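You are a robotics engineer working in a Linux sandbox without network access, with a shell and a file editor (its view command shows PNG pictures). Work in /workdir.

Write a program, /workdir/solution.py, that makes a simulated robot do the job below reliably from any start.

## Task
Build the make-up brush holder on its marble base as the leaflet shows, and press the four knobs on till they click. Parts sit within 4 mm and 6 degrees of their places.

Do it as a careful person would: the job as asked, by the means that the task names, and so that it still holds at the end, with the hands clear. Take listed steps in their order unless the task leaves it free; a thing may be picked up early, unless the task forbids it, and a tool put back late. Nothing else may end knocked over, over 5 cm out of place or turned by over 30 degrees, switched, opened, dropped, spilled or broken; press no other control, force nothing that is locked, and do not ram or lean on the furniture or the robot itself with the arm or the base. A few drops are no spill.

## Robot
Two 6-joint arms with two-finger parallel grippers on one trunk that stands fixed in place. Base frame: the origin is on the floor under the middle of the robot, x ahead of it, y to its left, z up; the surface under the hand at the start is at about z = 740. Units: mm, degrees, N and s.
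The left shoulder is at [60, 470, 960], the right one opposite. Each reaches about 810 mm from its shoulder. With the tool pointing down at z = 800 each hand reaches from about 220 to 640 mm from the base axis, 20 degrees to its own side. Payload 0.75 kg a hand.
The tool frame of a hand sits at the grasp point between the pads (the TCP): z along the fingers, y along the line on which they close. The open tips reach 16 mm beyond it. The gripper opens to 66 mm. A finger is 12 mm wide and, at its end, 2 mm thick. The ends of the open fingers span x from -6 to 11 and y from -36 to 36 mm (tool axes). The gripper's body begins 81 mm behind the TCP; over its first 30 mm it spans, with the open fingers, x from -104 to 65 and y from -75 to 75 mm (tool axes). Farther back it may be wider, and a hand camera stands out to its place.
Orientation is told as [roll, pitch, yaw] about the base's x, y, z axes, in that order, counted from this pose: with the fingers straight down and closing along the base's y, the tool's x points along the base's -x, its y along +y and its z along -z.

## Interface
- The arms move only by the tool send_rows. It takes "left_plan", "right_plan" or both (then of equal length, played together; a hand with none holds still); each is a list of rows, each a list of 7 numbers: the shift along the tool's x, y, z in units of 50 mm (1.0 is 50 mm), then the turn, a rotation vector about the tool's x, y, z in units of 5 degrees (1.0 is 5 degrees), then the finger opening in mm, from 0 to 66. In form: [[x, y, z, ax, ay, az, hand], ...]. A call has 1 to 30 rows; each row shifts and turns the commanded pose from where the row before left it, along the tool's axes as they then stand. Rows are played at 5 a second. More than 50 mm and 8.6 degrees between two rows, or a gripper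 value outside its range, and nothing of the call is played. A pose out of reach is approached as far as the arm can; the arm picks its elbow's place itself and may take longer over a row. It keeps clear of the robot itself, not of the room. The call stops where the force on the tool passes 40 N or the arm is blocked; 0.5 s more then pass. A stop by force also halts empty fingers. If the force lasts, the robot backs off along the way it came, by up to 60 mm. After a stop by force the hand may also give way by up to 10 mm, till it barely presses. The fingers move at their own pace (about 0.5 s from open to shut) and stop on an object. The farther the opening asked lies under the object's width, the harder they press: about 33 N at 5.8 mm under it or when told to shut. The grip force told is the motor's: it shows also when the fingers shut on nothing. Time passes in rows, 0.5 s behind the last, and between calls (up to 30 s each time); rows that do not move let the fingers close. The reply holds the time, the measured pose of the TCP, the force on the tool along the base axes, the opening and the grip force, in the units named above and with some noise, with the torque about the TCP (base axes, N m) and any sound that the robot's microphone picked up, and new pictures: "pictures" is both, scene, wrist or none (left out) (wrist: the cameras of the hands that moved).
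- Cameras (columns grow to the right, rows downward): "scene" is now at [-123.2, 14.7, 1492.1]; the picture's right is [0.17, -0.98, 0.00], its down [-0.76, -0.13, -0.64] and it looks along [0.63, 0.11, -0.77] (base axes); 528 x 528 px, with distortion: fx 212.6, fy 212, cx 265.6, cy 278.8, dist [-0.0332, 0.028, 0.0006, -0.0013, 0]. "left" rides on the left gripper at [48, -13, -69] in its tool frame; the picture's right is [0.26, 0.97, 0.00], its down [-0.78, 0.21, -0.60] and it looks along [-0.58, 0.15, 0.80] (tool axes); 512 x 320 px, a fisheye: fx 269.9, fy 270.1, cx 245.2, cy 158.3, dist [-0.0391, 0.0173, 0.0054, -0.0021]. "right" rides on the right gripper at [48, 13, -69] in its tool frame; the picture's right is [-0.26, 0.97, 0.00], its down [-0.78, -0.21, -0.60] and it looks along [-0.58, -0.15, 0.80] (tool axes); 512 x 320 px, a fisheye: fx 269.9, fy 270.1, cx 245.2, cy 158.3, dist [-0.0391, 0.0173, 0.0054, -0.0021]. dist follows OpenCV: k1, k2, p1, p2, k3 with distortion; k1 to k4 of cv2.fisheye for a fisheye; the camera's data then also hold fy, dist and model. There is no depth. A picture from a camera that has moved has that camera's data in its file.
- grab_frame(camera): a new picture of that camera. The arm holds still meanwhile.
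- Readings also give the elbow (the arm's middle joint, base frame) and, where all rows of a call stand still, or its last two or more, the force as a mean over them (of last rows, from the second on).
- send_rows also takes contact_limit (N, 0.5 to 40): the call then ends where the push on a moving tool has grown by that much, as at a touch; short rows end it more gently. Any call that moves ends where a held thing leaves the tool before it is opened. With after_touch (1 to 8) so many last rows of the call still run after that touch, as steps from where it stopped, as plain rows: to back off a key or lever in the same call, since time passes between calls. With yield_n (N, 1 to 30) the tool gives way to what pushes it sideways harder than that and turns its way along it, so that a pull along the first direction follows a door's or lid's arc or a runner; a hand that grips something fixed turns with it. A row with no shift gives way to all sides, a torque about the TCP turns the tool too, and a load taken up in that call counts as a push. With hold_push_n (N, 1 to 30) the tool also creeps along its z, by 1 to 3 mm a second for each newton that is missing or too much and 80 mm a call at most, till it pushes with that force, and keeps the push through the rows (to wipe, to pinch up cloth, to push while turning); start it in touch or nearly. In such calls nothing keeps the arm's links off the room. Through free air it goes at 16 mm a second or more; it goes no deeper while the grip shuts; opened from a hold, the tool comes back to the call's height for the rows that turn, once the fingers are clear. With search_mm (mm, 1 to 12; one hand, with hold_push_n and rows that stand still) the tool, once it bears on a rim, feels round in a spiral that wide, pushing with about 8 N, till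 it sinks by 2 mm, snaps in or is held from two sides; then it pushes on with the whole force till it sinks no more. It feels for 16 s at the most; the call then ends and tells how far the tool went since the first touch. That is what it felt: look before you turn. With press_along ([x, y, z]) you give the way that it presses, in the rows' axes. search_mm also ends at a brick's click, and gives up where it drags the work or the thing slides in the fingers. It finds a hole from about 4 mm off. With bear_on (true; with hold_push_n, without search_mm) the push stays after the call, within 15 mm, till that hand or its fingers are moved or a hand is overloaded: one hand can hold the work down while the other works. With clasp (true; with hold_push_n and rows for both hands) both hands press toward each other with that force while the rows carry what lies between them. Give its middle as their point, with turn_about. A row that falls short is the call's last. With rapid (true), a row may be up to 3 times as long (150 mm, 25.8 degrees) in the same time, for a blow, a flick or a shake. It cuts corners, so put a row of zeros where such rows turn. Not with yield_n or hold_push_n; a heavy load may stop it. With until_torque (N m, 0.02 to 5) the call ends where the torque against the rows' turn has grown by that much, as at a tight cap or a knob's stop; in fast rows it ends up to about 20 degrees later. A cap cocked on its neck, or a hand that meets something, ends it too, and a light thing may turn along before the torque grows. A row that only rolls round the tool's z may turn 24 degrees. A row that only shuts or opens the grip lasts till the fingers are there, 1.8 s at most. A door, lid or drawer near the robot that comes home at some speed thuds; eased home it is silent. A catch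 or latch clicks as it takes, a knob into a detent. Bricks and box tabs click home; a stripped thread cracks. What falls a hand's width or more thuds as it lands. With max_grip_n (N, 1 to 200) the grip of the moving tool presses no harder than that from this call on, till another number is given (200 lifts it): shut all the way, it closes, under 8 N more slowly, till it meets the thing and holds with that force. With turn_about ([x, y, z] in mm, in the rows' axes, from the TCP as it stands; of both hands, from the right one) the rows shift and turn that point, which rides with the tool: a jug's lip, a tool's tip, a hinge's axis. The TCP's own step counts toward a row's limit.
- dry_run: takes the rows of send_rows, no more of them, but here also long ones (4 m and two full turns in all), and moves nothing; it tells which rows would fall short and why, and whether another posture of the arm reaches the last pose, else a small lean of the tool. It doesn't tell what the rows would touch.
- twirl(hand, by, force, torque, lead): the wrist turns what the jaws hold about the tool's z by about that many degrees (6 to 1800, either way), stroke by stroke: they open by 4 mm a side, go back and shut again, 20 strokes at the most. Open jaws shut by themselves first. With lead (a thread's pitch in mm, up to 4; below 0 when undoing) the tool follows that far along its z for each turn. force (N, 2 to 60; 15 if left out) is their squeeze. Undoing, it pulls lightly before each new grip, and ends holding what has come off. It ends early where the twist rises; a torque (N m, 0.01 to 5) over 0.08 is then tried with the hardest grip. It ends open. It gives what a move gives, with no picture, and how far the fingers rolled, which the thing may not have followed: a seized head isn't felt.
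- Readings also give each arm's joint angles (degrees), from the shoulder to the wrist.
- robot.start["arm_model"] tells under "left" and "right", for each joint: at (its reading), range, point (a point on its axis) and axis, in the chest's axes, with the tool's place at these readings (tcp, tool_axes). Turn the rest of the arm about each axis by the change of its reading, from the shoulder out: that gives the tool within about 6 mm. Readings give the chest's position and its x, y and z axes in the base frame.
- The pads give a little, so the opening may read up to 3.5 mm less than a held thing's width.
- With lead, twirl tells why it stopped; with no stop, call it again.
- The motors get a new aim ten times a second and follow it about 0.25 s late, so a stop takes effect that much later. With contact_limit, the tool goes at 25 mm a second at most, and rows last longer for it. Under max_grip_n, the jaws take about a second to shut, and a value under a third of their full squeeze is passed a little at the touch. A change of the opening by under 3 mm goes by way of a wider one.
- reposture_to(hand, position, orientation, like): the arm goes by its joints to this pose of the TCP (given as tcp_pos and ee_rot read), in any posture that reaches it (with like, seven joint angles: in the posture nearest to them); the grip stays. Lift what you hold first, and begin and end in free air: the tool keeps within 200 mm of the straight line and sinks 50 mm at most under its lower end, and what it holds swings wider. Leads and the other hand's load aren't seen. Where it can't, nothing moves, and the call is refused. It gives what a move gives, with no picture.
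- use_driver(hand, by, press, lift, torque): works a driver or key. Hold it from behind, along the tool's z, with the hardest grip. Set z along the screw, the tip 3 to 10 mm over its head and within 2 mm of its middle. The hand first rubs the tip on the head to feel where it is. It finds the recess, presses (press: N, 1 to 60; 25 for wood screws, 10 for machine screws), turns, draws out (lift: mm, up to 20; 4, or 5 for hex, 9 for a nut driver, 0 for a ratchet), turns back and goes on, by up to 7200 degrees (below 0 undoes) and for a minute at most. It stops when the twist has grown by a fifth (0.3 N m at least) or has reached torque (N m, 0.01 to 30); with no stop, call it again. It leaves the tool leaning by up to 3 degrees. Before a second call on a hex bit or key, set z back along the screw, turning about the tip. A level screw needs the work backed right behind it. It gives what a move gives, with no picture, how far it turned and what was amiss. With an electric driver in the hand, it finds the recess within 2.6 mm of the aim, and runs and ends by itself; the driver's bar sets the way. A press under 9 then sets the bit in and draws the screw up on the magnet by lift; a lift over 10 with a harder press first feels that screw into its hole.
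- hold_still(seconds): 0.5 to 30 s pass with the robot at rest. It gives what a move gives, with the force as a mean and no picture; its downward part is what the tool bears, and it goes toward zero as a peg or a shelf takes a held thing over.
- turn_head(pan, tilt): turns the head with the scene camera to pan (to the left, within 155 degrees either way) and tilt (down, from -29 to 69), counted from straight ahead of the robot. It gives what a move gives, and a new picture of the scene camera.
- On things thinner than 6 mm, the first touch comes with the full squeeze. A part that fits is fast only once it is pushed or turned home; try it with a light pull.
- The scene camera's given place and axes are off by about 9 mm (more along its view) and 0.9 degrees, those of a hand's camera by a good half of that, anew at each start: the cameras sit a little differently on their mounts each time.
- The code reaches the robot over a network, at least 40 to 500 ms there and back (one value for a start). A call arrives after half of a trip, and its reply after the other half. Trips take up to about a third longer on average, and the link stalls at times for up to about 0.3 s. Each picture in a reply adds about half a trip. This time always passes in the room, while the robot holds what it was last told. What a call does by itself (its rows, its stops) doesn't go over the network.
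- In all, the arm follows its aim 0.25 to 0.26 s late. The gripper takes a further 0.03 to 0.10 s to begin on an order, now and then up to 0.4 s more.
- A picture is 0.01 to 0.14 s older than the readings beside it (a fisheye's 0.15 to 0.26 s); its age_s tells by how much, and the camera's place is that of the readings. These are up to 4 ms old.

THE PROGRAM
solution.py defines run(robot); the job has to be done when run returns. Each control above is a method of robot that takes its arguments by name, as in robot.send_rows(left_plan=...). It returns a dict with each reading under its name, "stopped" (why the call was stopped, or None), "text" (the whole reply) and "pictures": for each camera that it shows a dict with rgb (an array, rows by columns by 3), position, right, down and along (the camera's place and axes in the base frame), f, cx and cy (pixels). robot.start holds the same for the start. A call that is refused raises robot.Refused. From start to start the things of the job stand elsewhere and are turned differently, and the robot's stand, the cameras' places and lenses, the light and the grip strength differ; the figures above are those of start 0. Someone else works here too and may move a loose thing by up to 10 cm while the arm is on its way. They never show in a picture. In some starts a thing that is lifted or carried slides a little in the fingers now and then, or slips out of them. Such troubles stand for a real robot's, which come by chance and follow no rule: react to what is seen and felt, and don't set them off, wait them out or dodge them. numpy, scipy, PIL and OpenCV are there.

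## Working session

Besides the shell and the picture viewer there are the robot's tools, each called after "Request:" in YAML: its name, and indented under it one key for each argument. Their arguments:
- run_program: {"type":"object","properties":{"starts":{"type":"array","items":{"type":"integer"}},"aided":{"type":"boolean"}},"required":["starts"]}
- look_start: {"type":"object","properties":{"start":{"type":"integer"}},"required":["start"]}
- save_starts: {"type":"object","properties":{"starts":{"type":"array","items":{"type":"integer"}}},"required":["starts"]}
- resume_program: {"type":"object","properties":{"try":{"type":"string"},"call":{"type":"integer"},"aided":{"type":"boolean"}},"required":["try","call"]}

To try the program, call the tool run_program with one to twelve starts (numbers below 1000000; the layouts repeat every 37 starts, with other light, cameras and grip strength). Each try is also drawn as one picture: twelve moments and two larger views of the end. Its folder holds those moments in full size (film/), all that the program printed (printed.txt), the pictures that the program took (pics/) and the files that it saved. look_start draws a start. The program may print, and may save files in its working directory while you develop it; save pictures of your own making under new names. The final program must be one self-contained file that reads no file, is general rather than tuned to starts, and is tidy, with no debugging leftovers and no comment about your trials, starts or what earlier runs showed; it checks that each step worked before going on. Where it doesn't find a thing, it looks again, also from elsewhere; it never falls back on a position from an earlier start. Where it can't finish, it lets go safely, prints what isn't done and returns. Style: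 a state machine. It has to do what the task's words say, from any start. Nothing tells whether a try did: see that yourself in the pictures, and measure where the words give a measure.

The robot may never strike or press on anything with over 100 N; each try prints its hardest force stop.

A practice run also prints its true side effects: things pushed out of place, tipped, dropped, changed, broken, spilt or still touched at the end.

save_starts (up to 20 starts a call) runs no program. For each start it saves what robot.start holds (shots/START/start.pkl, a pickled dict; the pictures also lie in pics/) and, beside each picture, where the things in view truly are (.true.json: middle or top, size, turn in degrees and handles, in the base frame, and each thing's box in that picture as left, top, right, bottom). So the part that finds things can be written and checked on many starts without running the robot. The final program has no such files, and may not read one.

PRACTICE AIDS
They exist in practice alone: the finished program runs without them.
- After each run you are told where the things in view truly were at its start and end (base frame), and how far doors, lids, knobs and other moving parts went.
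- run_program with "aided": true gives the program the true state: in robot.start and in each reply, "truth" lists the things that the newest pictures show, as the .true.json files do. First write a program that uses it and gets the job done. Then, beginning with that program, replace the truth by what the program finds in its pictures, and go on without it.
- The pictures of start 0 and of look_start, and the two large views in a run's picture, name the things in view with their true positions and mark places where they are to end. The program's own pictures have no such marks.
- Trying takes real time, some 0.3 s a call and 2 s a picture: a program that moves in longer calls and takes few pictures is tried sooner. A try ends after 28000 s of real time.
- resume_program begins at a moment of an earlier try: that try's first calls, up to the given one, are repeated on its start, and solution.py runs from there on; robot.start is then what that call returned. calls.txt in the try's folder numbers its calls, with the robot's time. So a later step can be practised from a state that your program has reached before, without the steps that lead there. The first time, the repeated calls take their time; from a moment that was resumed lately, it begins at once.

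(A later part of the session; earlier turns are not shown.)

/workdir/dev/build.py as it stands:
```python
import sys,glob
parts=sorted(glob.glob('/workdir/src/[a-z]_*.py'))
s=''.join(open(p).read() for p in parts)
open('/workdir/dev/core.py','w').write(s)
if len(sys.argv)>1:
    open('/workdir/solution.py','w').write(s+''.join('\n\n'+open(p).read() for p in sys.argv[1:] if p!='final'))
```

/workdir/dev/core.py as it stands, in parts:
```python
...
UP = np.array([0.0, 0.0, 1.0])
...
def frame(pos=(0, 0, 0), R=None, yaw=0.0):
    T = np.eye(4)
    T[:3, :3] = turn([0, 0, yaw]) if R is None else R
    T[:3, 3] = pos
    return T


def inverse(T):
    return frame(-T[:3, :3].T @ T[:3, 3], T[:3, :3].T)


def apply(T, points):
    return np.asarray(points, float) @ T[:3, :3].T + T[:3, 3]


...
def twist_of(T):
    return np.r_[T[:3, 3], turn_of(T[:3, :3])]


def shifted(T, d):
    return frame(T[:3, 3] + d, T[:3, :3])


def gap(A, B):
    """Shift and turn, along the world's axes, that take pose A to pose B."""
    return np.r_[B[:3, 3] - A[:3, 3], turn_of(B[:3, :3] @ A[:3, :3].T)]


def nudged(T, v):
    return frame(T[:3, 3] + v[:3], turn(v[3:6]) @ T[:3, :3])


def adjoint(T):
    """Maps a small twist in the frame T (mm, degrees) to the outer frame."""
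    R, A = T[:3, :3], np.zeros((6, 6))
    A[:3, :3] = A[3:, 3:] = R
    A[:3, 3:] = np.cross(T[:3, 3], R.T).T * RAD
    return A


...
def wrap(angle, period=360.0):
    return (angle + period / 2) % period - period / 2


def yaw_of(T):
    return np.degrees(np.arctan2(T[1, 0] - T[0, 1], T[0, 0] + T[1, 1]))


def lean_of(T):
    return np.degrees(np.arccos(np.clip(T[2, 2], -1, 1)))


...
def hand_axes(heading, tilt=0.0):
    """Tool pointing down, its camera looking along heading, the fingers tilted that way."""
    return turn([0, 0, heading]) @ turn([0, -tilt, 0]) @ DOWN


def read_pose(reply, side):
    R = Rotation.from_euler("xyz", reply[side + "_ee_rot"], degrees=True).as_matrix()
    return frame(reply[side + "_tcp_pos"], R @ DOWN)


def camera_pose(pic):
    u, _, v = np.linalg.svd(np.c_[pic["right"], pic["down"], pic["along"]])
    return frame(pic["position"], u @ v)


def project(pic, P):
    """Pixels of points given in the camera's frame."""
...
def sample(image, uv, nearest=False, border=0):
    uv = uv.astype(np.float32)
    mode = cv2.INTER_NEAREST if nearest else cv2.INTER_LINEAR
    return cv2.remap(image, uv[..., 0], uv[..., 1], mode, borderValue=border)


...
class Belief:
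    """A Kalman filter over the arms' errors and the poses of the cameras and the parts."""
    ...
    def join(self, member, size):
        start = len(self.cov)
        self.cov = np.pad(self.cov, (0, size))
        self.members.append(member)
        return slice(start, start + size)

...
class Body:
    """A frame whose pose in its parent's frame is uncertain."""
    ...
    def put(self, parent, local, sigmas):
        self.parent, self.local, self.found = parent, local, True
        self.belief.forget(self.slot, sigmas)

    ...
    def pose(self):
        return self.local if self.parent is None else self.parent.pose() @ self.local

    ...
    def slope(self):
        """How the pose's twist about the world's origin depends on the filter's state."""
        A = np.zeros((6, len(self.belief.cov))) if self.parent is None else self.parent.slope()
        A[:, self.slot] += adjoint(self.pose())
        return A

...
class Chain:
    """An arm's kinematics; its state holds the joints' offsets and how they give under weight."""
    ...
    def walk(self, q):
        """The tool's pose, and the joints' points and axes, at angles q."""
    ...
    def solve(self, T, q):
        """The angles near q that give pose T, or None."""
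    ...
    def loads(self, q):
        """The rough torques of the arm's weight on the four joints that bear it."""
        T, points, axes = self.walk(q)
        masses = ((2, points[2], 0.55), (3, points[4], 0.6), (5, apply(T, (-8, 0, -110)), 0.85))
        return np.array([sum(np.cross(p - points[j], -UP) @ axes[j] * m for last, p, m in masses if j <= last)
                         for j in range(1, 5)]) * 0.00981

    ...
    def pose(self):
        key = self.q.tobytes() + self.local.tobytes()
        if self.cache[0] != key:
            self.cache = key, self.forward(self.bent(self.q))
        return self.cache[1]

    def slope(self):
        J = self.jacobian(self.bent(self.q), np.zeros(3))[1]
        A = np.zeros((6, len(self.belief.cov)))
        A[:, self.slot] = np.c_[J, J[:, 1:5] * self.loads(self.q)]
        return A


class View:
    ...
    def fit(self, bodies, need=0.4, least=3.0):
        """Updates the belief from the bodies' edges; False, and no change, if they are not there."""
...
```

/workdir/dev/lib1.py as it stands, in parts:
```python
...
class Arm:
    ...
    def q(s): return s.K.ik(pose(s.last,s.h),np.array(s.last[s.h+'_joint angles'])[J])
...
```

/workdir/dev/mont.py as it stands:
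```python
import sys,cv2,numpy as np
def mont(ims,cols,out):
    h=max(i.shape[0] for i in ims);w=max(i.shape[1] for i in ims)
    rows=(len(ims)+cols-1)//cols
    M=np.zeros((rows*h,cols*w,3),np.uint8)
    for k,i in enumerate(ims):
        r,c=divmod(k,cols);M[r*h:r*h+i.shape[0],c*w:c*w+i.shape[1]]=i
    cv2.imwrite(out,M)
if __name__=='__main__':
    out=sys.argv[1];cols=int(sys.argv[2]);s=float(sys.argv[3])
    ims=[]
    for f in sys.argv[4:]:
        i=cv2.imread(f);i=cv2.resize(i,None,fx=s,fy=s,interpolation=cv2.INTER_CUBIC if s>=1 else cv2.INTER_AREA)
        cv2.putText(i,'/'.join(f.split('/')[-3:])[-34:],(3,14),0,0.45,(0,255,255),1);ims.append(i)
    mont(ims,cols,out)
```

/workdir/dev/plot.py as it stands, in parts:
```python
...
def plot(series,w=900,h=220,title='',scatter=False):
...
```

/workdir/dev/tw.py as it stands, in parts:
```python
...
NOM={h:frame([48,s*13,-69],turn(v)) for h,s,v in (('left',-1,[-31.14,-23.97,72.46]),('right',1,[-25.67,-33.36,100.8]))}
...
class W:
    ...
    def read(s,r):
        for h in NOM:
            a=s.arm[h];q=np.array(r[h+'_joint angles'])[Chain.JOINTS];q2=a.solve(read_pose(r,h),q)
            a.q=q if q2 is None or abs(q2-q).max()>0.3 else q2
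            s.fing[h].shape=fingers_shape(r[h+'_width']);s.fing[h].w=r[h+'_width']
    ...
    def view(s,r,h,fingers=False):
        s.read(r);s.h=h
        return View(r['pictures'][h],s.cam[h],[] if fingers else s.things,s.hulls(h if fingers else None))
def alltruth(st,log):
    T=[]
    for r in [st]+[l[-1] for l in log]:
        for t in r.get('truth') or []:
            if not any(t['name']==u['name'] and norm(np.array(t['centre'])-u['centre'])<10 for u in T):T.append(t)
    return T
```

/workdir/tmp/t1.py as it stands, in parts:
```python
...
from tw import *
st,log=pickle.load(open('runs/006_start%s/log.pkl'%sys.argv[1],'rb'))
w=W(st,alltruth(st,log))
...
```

View /workdir/tmp/b.png

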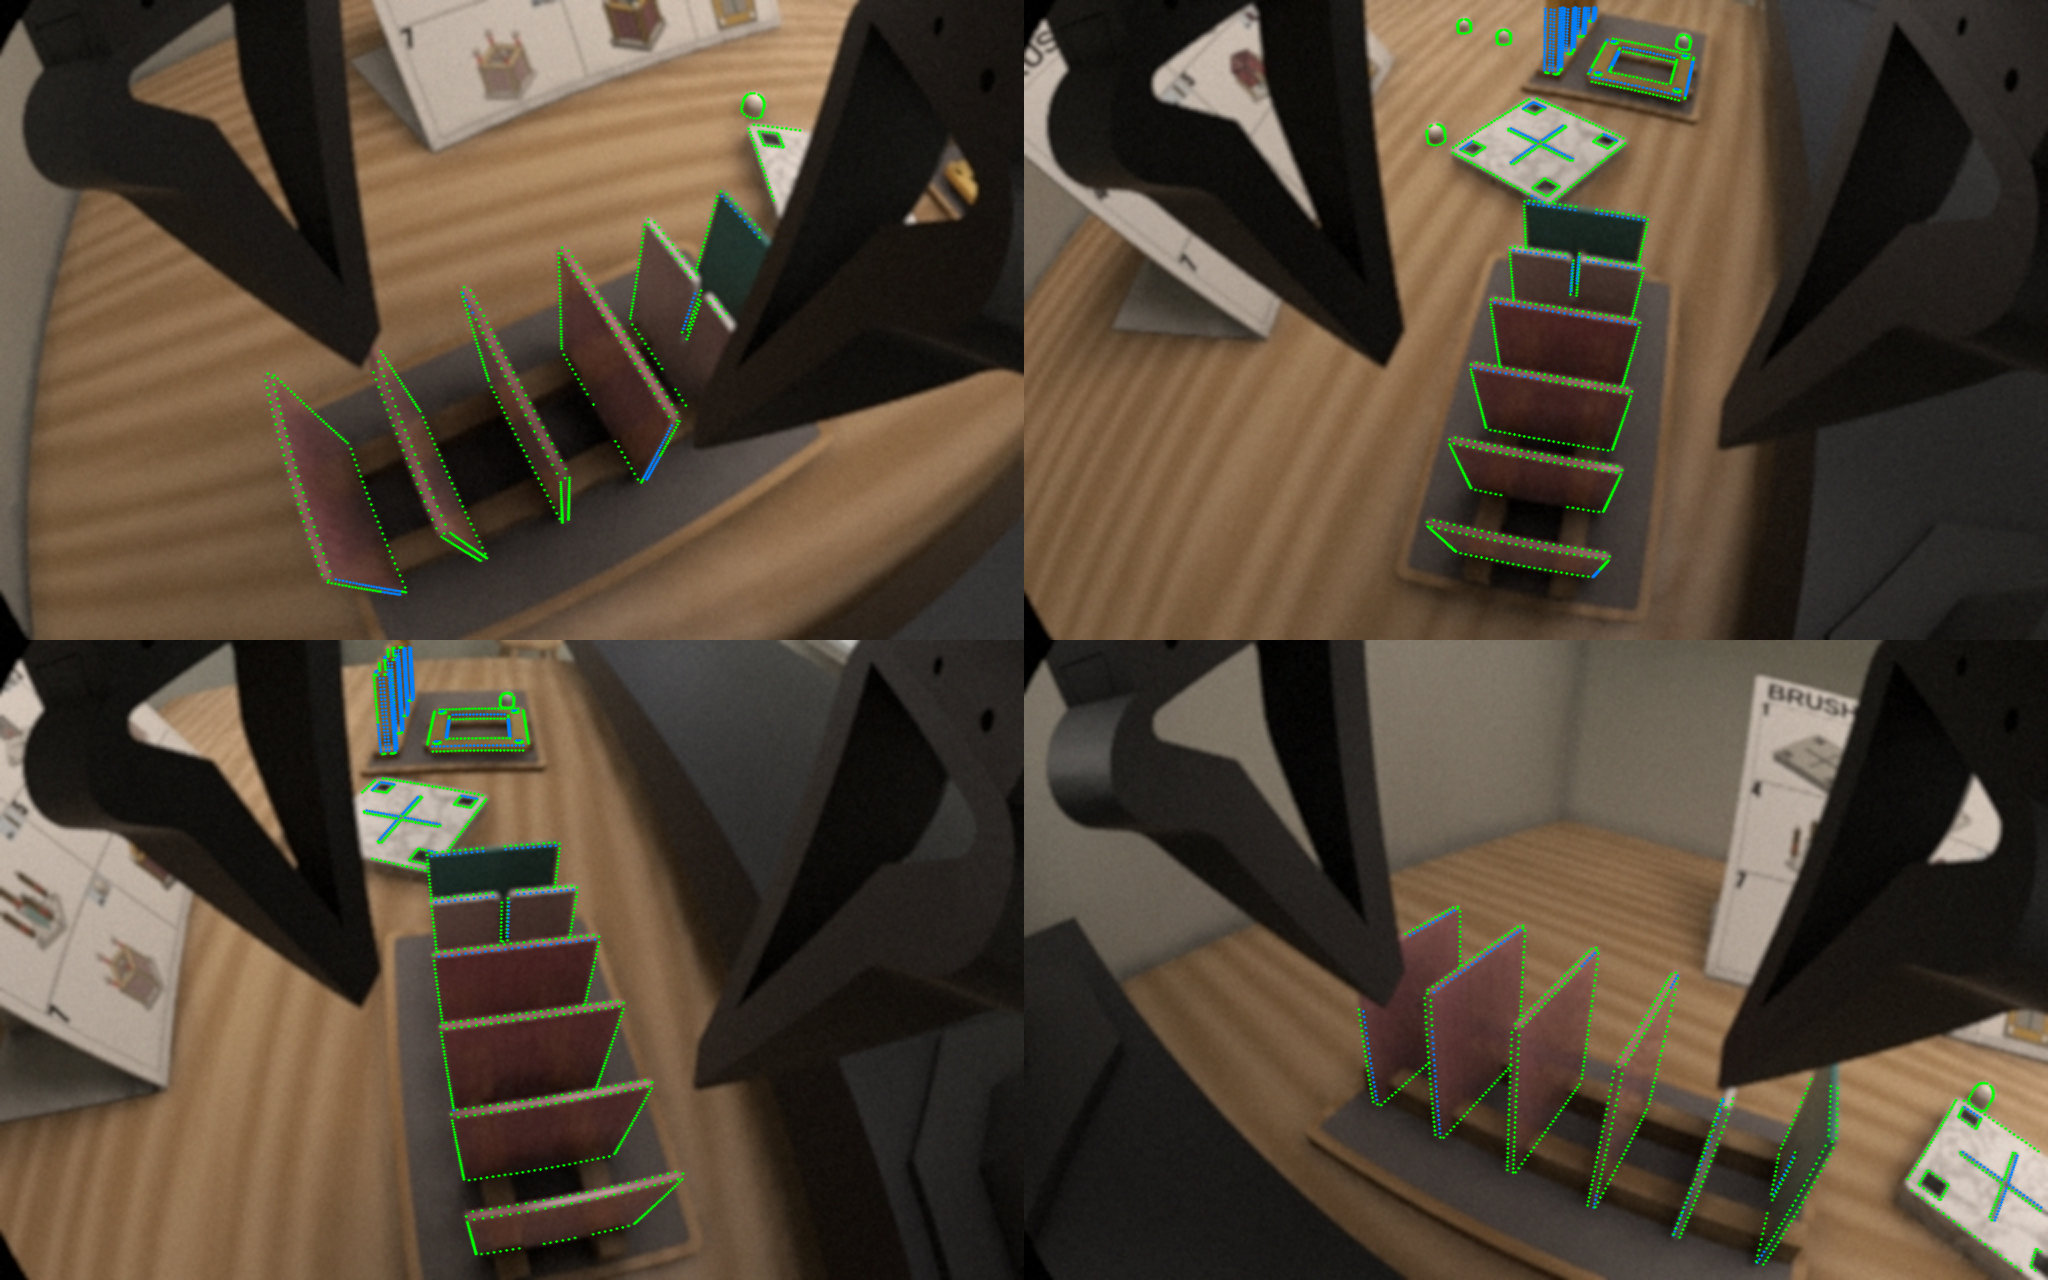

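View /workdir/tmp/c.png

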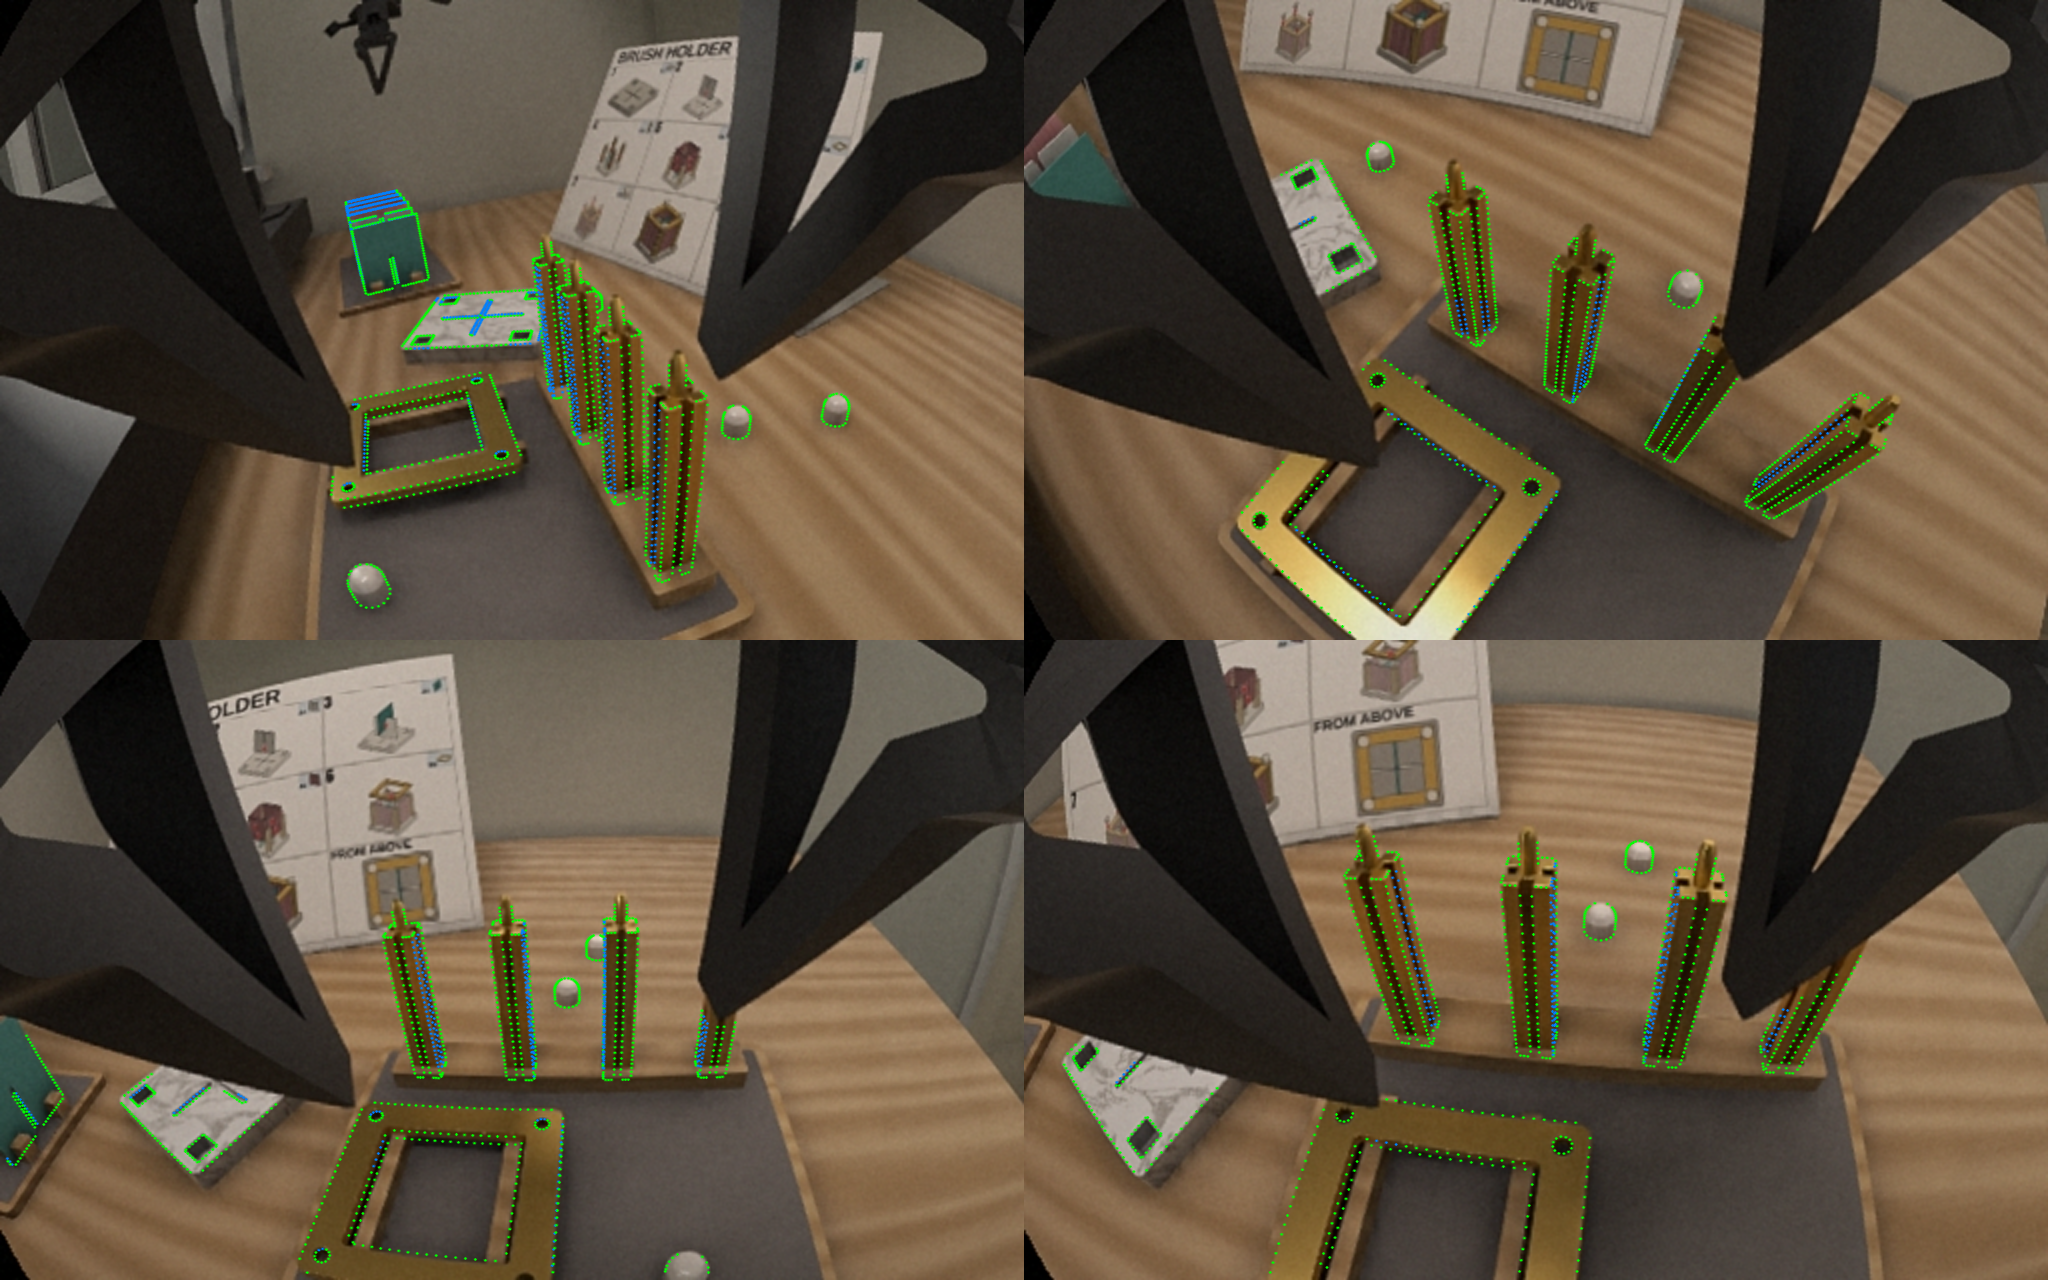

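```bash
cd /workdir && cat > tmp/t2.py <<'E'
import sys;sys.path[:0]=['dev']
from tw import *
from scipy.optimize import least_squares
out={}
for s in (4,8,19):
    st,log=pickle.load(open('runs/006_start%s/log.pkl'%s,'rb'))
    w=W(st,alltruth(st,log),0.5);tool={}
    for h in NOM:
        tool[h]=Body(w.B,'tool');tool[h].put(w.arm[h],np.eye(4),np.zeros(6));w.cam[h].parent=tool[h];w.fing[h].parent=tool[h]
        v=w.view(st,h,True);v.fit([w.fing[h]])
    for ps in range(2):
        rec=[]
        for k,(tag,h,cmd,r) in enumerate(log):
            if tag!='cal':continue
            tool[h].put(w.arm[h],np.eye(4),[1.5,1.5,1.5,.4,.4,.4])
            v=w.view(r,h);ok=v.fit(w.things)
            if ok:
                c=w.cam[h];A=adjoint(inverse(c.pose()))@(c.slope()-w.things[0].slope())
                rec.append((h,w.arm[h].q.copy(),c.pose(),A@w.B.cov@A.T,twist_of(tool[h].local),cmd))
    for h in NOM:
        R=np.array([x[4] for x in rec if x[0]==h]);print(s,h,len(R),'play sd',R.std(0),'arm',w.arm[h].local)
    out[s]=(st,rec,{h:w.cam[h].local for h in NOM},[(b.name,b.pose()) for b in w.things])
    for b,t in zip(w.things,w.truth):
        T=b.pose();print('   ',b.name,apply(T,[0,0,(-.5 if 'base' in b.name else .5)*t['size'][2]])-t['centre'],'%.1f %.1f'%(wrap(yaw_of(T)-t['yaw']),lean_of(T))) if s==4 else 0
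pickle.dump(out,open('tmp/cal.pkl','wb'))
E
python tmp/t2.py
```

```text
4 left 23 play sd [0.37 0.36 0.49 0.1  0.11 0.05] arm [ 0.11  0.35  0.   -0.68  1.18  1.96  0.03 -0.21 -0.41 -0.45]
4 right 23 play sd [0.49 0.32 0.51 0.13 0.1  0.09] arm [ 0.53 -0.33  0.64 -1.21 -1.03 -0.76  0.04 -0.06 -0.47  0.1 ]
    marble base [ 0.06  0.37 -0.27] -0.1 0.0
    pink pane [-0.53  1.06 -0.36] -0.2 1.3
    pink pane [-0.66  0.85 -0.12] -0.3 1.3
    pink pane [-0.72  0.79 -0.18] -0.3 1.2
    pink pane [-0.77  0.69 -0.17] -0.3 1.3
    white divider [-0.86 -0.15  0.26] -0.3 1.9
    teal divider [-0.85 -0.17 -0.64] -0.4 1.9
    grooved post [ 0.49  0.14 -0.13] -0.2 0.0
    grooved post [ 0.42  0.11 -0.06] -0.1 0.1
    grooved post [ 0.36  0.07 -0.01] -0.2 0.1
    grooved post [ 0.28 -0.1   0.18] -0.2 0.1
    top frame [-0.12  0.09 -0.53] -0.2 0.2
    pearl knob [-0.35 -0.28  0.43] -0.0 0.1
    pearl knob [ 0.54 -0.33 -0.04] -0.0 0.1
    pearl knob [-0.03  0.2  -0.16] -0.0 0.1
    pearl knob [-0.52  0.21 -0.05] -0.0 0.1
8 left 23 play sd [0.46 0.44 0.66 0.09 0.1  0.05] arm [ 0.67 -0.19  0.3  -1.67  0.01  2.79  0.05 -0.15 -0.04 -0.22]
8 right 23 play sd [0.44 0.35 0.34 0.13 0.11 0.08] arm [-1.25  0.18 -0.31  2.6   1.65  0.97 -0.   -0.06 -0.26  0.3 ]
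19 left 23 play sd [0.33 0.22 0.45 0.12 0.11 0.07] arm [ 0.04  0.21 -0.03 -0.56  0.84 -4.05  0.01 -0.15 -0.06 -0.15]
19 right 23 play sd [0.81 0.83 0.64 0.14 0.12 0.09] arm [-1.2  -1.03  0.69  4.63 -1.13 -0.27  0.01  0.06  0.13 -1.15]
```

```bash
cd /workdir && cat > tmp/t3.py <<'E'
import sys;sys.path[:0]=['dev']
from tw import *
from plot import plot
ims=[[] for _ in range(6)]
for s in (4,8,19):
    st,log=pickle.load(open('runs/006_start%s/log.pkl'%s,'rb'))
    w=W(st,[]);D={h:[] for h in NOM};prev={}
    for tag,h,cmd,r in log:
        if tag!='cal':continue
        w.read(r);a=w.arm[h];qc=a.solve(cmd,a.q)
        if h in prev:
            A=prev[h];v=gap(A,cmd);qb=a.solve(nudged(A,v*0.85),qc)
            D[h].append(np.r_[a.q-qc,qc-qb,0,a.loads(a.q),0])
        prev[h]=cmd
    for h in NOM:
        X=np.array(D[h]);print(s,h)
        for j in range(6):
            lag,d,L=X[:,j],X[:,6+j],X[:,12+j];m=(abs(d)>0.8)&(abs(lag)<4)
            A=np.c_[np.ones(len(L)),L,-np.sign(d),-np.sign(d)*abs(L)][m];c=np.linalg.lstsq(A,lag[m],rcond=None)[0]
            print('  j%d'%(j+1),m.sum(),c,'res %.2f'%(lag[m]-A@c).std(),'load %.1f..%.1f'%(L.min(),L.max()))
E
python tmp/t3.py
```

```text
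4 left
  j1 17 [0.1  0.   0.09 0.  ] res 0.16 load 0.0..0.0
  j2 17 [-0.08  0.17  0.08  0.1 ] res 0.20 load 3.1..9.1
  j3 19 [ 1.46 -0.27 -0.6   0.26] res 0.30 load 3.4..4.2
  j4 13 [-0.09  0.02  0.18 -0.28] res 0.12 load -0.2..0.3
  j5 19 [-0.17  1.95  0.14  0.43] res 0.25 load -0.1..0.3
  j6 22 [0.03 0.   0.21 0.  ] res 0.18 load 0.0..0.0
4 right
  j1 14 [-0.01  0.   -0.02  0.  ] res 0.12 load 0.0..0.0
  j2 14 [0.18 0.1  0.02 0.09] res 0.21 load 4.8..9.2
  j3 17 [-1.38  0.51  2.56 -0.57] res 0.34 load 3.6..4.3
  j4 14 [-0.08  0.25  0.06  0.73] res 0.18 load -0.3..0.3
  j5 14 [-0.08  0.54  0.13  0.05] res 0.17 load -0.1..0.3
  j6 21 [0.03 0.   0.24 0.  ] res 0.18 load 0.0..0.0
8 left
  j1 17 [0.06 0.   0.06 0.  ] res 0.14 load 0.0..0.0
  j2 15 [ 0.13  0.12 -0.34  0.15] res 0.10 load 3.6..8.8
  j3 18 [-2.15  0.68 -1.85  0.56] res 0.23 load 3.7..4.2
  j4 14 [-0.08  0.59  0.26 -2.2 ] res 0.15 load -0.2..0.3
  j5 19 [-0.31  0.47 -0.06  1.84] res 0.20 load -0.1..0.3
  j6 21 [-0.02  0.    0.12  0.  ] res 0.24 load 0.0..0.0
8 right
  j1 16 [0.02 0.   0.01 0.  ] res 0.13 load 0.0..0.0
  j2 15 [ 1.16 -0.03  1.16 -0.08] res 0.16 load 6.0..9.2
  j3 18 [ 1.04 -0.16 -1.29  0.4 ] res 0.33 load 3.8..4.4
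  j4 16 [-0.07  1.66  0.2  -1.64] res 0.13 load -0.4..0.3
  j5 17 [ 0.11 -1.01  0.1   1.3 ] res 0.25 load -0.0..0.3
  j6 22 [-0.12  0.    0.23  0.  ] res 0.19 load 0.0..0.0
19 left
  j1 18 [-0.01  0.    0.12  0.  ] res 0.11 load 0.0..0.0
  j2 17 [-0.26  0.19 -0.1   0.13] res 0.18 load 3.4..8.4
  j3 18 [ 2.24 -0.48 -1.22  0.45] res 0.23 load 3.6..4.1
  j4 15 [-0.02  0.09  0.22 -0.77] res 0.11 load -0.2..0.3
  j5 18 [-0.04 -0.04  0.35 -0.86] res 0.25 load -0.1..0.3
  j6 22 [-0.08  0.    0.2   0.  ] res 0.19 load 0.0..0.0
19 right
  j1 14 [0.04 0.   0.01 0.  ] res 0.17 load 0.0..0.0
  j2 19 [0.75 0.04 0.5  0.02] res 0.14 load 5.8..9.1
  j3 17 [-0.36  0.17  0.23  0.04] res 0.18 load 3.8..4.3
  j4 10 [-0.2   1.04  0.09 -1.18] res 0.18 load -0.3..0.2
  j5 18 [ 0.02  0.39  0.31 -0.01] res 0.17 load -0.1..0.3
  j6 20 [0.02 0.   0.07 0.  ] res 0.30 load 0.0..0.0
```

```bash
cd /workdir && cat > tmp/e1.py <<'E'
import pickle
def rows_to(A,B,w,n=1):
    v=gap(A,B);out=[];T=A
    for i in range(n):
        R=T[:3,:3].T;out.append([float(x) for x in (*(R@v[:3]/n/50),*(R@v[3:]/n/5),w)]);T=nudged(T,v/n)
    return out
def run(robot):
    B=Belief();ch=Chain(B,robot.start,'left');log=[]
    T=frame([360,120,860],hand_axes(-45))
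    r=robot.reposture_to(hand='left',position=[360,120,900],orientation=[0,0,-45]);cmd=shifted(T,[0,0,40])
    def go(tag,*Ts,n=1):
        nonlocal cmd
        pl=[]
        for X in Ts:pl+=rows_to(cmd,X,66,n);cmd=X
        r=robot.send_rows(left_plan=pl,pictures='none');log.append((tag,cmd,r))
    go('in',T,n=4)
    side=np.array([.76,.65,0]);rad=np.array([.65,-.76,0])
    for name,d in (('side',side),('down',-UP),('rad',rad)):
        for mode in ('plain','zup','roll','still'):
            go('in',shifted(T,-20*d),T,n=3)
            for k in range(1,15):
                X=shifted(T,.3*k*d)
                if mode=='plain':go(name+mode,X)
                if mode=='still':go(name+mode,X,X,X,X)
                if mode=='zup':go(name+mode,shifted(X,[0,0,5]),X)
                if mode=='roll':go(name+mode,nudged(X,np.array([0,0,0,0,0,2.5])),X)
    pickle.dump((robot.start,log),open('log.pkl','wb'))
E
python dev/build.py tmp/e1.py
```

```text
(no output)
```

Request:
run_program:
  starts: [4]

```text
start 4: the program ran to its end; ended at 192 s after 182 calls; force stops 0; side effects: none; picture: runs/007_start4/film.png
truly, at the start (base frame, mm): marble base middle [401.0, 61.0, 748.0], turned 67.0 degrees; pink pane middle [306.0, 412.0, 795.0], turned 6.0 degrees; pink pane middle [310.0, 372.0, 795.0], turned 6.0 degrees; pink pane middle [314.0, 332.0, 795.0], turned 6.0 degrees; pink pane middle [318.0, 292.0, 795.0], turned 6.0 degrees; white divider middle [322.0, 253.0, 793.0], turned 6.0 degrees; teal divider middle [326.0, 213.0, 793.0], turned 6.0 degrees; grooved post middle [430.0, -88.0, 808.0], turned -91.0 degrees; grooved post middle [429.0, -144.0, 808.0], turned -91.0 degrees; grooved post middle [428.0, -200.0, 808.0], turned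 -91.0 degrees; grooved post middle [427.0, -256.0, 808.0], turned -91.0 degrees; top frame middle [330.0, -115.0, 764.0], turned -91.0 degrees; pearl knob middle [292.0, -223.0, 758.0], turned 46.0 degrees; pearl knob middle [520.0, -169.0, 749.0], turned -92.0 degrees; pearl knob middle [588.0, -194.0, 749.0], turned 72.0 degrees; post board middle [357.0, -170.0, 751.0], turned -91.0 degrees
truly, at the end (base frame, mm): marble base middle [401.0, 61.0, 748.0], turned 67.0 degrees; pink pane middle [306.0, 412.0, 795.0], turned 6.0 degrees; pink pane middle [310.0, 372.0, 795.0], turned 6.0 degrees; pink pane middle [314.0, 332.0, 795.0], turned 6.0 degrees; pink pane middle [318.0, 292.0, 795.0], turned 6.0 degrees; white divider middle [322.0, 253.0, 793.0], turned 6.0 degrees; teal divider middle [326.0, 213.0, 793.0], turned 6.0 degrees; grooved post middle [430.0, -88.0, 808.0], turned -91.0 degrees; grooved post middle [429.0, -144.0, 808.0], turned -91.0 degrees; grooved post middle [428.0, -200.0, 808.0], turned -91.0 degrees; grooved post middle [427.0, -256.0, 808.0], turned -91.0 degrees; top frame middle [330.0, -115.0, 764.0], turned -91.0 degrees; pearl knob middle [292.0, -223.0, 758.0], turned 46.0 degrees; pearl knob middle [520.0, -169.0, 749.0], turned -92.0 degrees; pearl knob middle [588.0, -194.0, 749.0], turned 72.0 degrees; pane board middle [316.0, 311.0, 752.0], turned -84.0 degrees
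```

```bash
cd /workdir && cat > tmp/t4.py <<'E'
import sys;sys.path[:0]=['dev']
from tw import *
from plot import plot
st,log=pickle.load(open('runs/007_start4/log.pkl','rb'))
w=W(st,[]);a=w.arm['left'];S={};last=None
for tag,cmd,r in log:
    w.read(r);q=a.q.copy();P=read_pose(r,'left')
    if tag=='in':q0,P0=q,P;continue
    S.setdefault(tag,[np.zeros(12)]).append(np.r_[gap(P0,P),q-q0])
ims=[]
for name,d in (('side',[.76,.65,0]),('down',-UP),('rad',[.65,-.76,0])):
    ims.append(plot([np.array(S[name+m])[:,:3]@d for m in ('plain','zup','roll','still')]+[np.arange(15)*.3],w=500,h=300,title=name+' plain r,zup g,roll b,still o'))
for name,j in (('side',0),('down',1),('rad',2)):
    ims.append(plot([np.array(S[name+m])[:,6+j] for m in ('plain','zup','roll','still')],w=500,h=300,title='j%d'%(j+1)))
mont(ims,3,'tmp/a.png')
E
python tmp/t4.py
```

```text
(no output)
```

View /workdir/tmp/a.png

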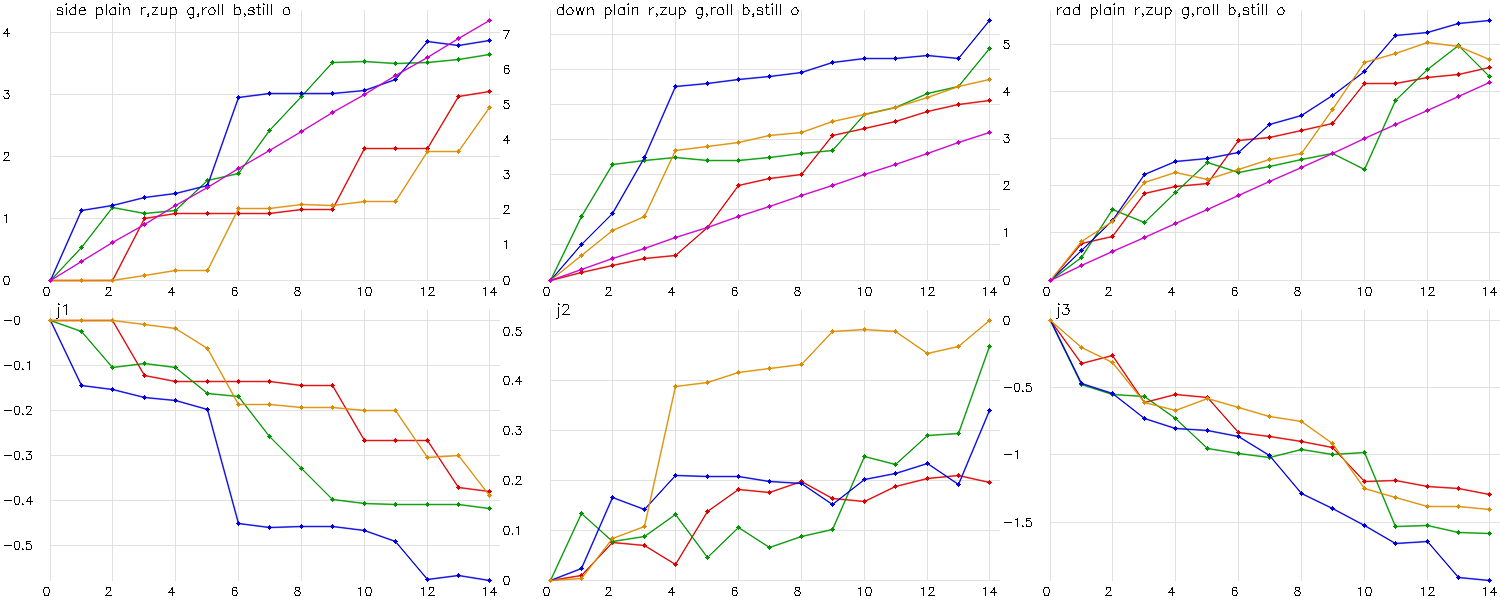

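```bash
cd /workdir && cat > tmp/t5.py <<'E'
import sys;sys.path[:0]=['dev']
from tw import *
for s in (0,4):
    st=pickle.load(open(f'shots/{s}/start.pkl','rb'));B=Belief()
    for h in NOM:
        c=Chain(B,st,h);T,P,A=c.walk(np.zeros(6));print(s,h,st['chest position']);print(np.c_[P,A,c.limits]);print(T) if s==0 else 0
        if s==4:break
import json,glob
names=set()
for s in range(20):
    tr=[]
    for f in glob.glob(f'shots/{s}/pics/*.true.json'):
        d=json.load(open(f));d=d if isinstance(d,list) else d.get('things',d)
        for t in d:
            names.add(t['name'])
            if not any(t['name']==u['name'] and t['centre']==u['centre'] for u in tr):tr.append(t)
    g=lambda n:[t for t in tr if t['name']==n]
    f=lambda n:' '.join('(%d,%d|%d)'%(*t['centre'][:2],t['yaw']) for t in g(n))
    print(s,'B',f('marble base'),'PB',f('post board'),'RB',f('pane board'),'K',' '.join('(%d,%d)'%tuple(t['centre'][:2]) for t in g('pearl knob')),'L',f('leaflet'))
print(names,g('pane board'))
E
python tmp/t5.py
```

```text
0 left [0.0, -0.1, 959.9]
[[  60.    469.9   911.9     0.      0.     -1.   -175.    175.  ]
 [  60.    469.9   959.9     0.      1.      0.   -104.     70.  ]
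 [ 119.63  469.89 1259.88    0.      1.      0.      2.    178.  ]
 [ 119.65  469.91 1459.83   -0.     -0.     -1.   -175.    175.  ]
 [ 119.6   469.96 1559.84   -0.      1.     -0.   -105.    126.  ]
 [ 119.61  469.9  1664.65   -0.     -0.     -1.   -175.    175.  ]]
[[   1.      0.     -0.    119.58]
 [  -0.      1.      0.    469.95]
 [   0.     -0.      1.   1759.56]
 [   0.      0.      0.      1.  ]]
0 right [0.0, -0.1, 959.9]
[[  60.   -470.1   911.8     0.      0.      1.   -175.    175.  ]
 [  60.   -470.1   959.9     0.      1.      0.   -104.     70.  ]
 [ 119.48 -470.11 1259.92    0.      1.      0.      2.    178.  ]
 [ 119.51 -470.09 1459.96   -0.      0.      1.   -175.    175.  ]
 [ 119.53 -470.08 1559.98    0.      1.     -0.   -105.    126.  ]
 [ 119.5  -470.09 1664.69   -0.     -0.      1.   -175.    175.  ]]
[[   1.     -0.     -0.    119.4 ]
 [   0.      1.      0.   -470.11]
 [   0.     -0.      1.   1759.71]
 [   0.      0.      0.      1.  ]]
4 left [-0.0, 0.1, 960.1]
[[  60.    470.1   912.1     0.      0.     -1.   -175.    175.  ]
 [  60.    470.1   960.1     0.      1.      0.   -104.     70.  ]
 [ 119.6   470.1  1260.06    0.      1.      0.      2.    178.  ]
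 [ 119.63  470.14 1460.06   -0.     -0.     -1.   -175.    175.  ]
 [ 119.59  470.06 1560.04    0.      1.     -0.   -105.    126.  ]
 [ 119.66  470.13 1664.76   -0.     -0.     -1.   -175.    175.  ]]
0 B (515,76|-106) PB  RB  K (681,-201) (498,-310) (336,92) (353,-81) L 
1 B (406,120|126) PB  RB  K (328,-193) (275,-149) (546,65) (673,-137) L 
2 B (420,140|-92) PB  RB (427,355|-100) K (426,-304) (306,69) (562,-6) L 
3 B (436,72|-49) PB  RB  K (294,109) (447,-299) (650,-65) (573,-41) L 
4 B (401,61|67) PB (357,-170|-91) RB  K (292,-223) (520,-169) (588,-194) L 
5 B (350,122|35) PB (463,-115|-90) RB  K (484,-307) (598,-4) (594,125) L 
6 B (395,82|-111) PB  RB  K (530,-165) (409,-28) (263,30) (280,-234) L 
7 B (480,83|-170) PB  RB  K (510,-446) (573,-162) (559,-209) (373,-18) L 
8 B (401,81|76) PB  RB  K (513,-298) (294,63) (355,-297) (555,81) L 
9 B (372,122|-29) PB  RB (537,357|-97) K (543,33) (607,2) (616,-331) L 
10 B (380,77|158) PB  RB  K (353,-273) (606,-90) (523,-277) (283,-135) L 
11 B (511,82|22) PB  RB (450,311|-87) K (480,-340) (314,-58) L 
12 B (486,68|-98) PB  RB (538,317|-90) K (329,22) (652,74) (383,-171) L 
13 B (399,74|-116) PB  RB  K (683,-293) (546,-42) (296,-209) (340,-246) L 
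14 B (535,90|-78) PB (463,-165|-90) RB  K (280,105) (510,-287) (325,-265) L 
15 B (459,75|-79) PB  RB  K (505,-357) (291,-311) (601,76) (631,-138) L 
16 B (414,182|54) PB (435,-68|-90) RB  K (564,-4) (294,86) (452,-231) L 
17 B (519,119|-71) PB  RB  K (361,31) (628,-212) (573,-67) (440,-337) L 
18 B (557,82|177) PB  RB  K (304,-336) (457,-187) (565,-439) (393,-222) L 
19 B (320,65|10) PB  RB  K (440,39) (317,-270) (395,-46) (517,-300) L 
{'white divider', 'teal divider', 'pearl knob', 'post board', 'pane board', 'pink pane', 'grooved post', 'marble base', 'top frame'} []
```

```bash
cd /workdir && cat > tmp/t6.py <<'E'
import sys;sys.path[:0]=['dev']
from tw import *
ims=[]
for s in range(20):
    st=pickle.load(open(f'shots/{s}/start.pkl','rb'));p=st['pictures']['scene']
    X,Y=np.meshgrid(np.arange(1000,150,-2.5),np.arange(650,-600,-2.5),indexing='ij')
    uv=project(p,apply(inverse(camera_pose(p)),np.stack([X,Y,0*X+740],-1)))
    im=sample(p['rgb'][...,::-1].copy(),uv);cv2.putText(im,str(s),(5,20),0,.6,(0,255,255),2)
    for x in (300,600):cv2.line(im,(0,int((1000-x)/2.5)),(30,int((1000-x)/2.5)),(0,255,255))
    cv2.line(im,(260,325),(260,340),(0,255,255))
    ims.append(im)
mont(ims,4,'tmp/a.png')
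E
python tmp/t6.py
```

```text
(no output)
```

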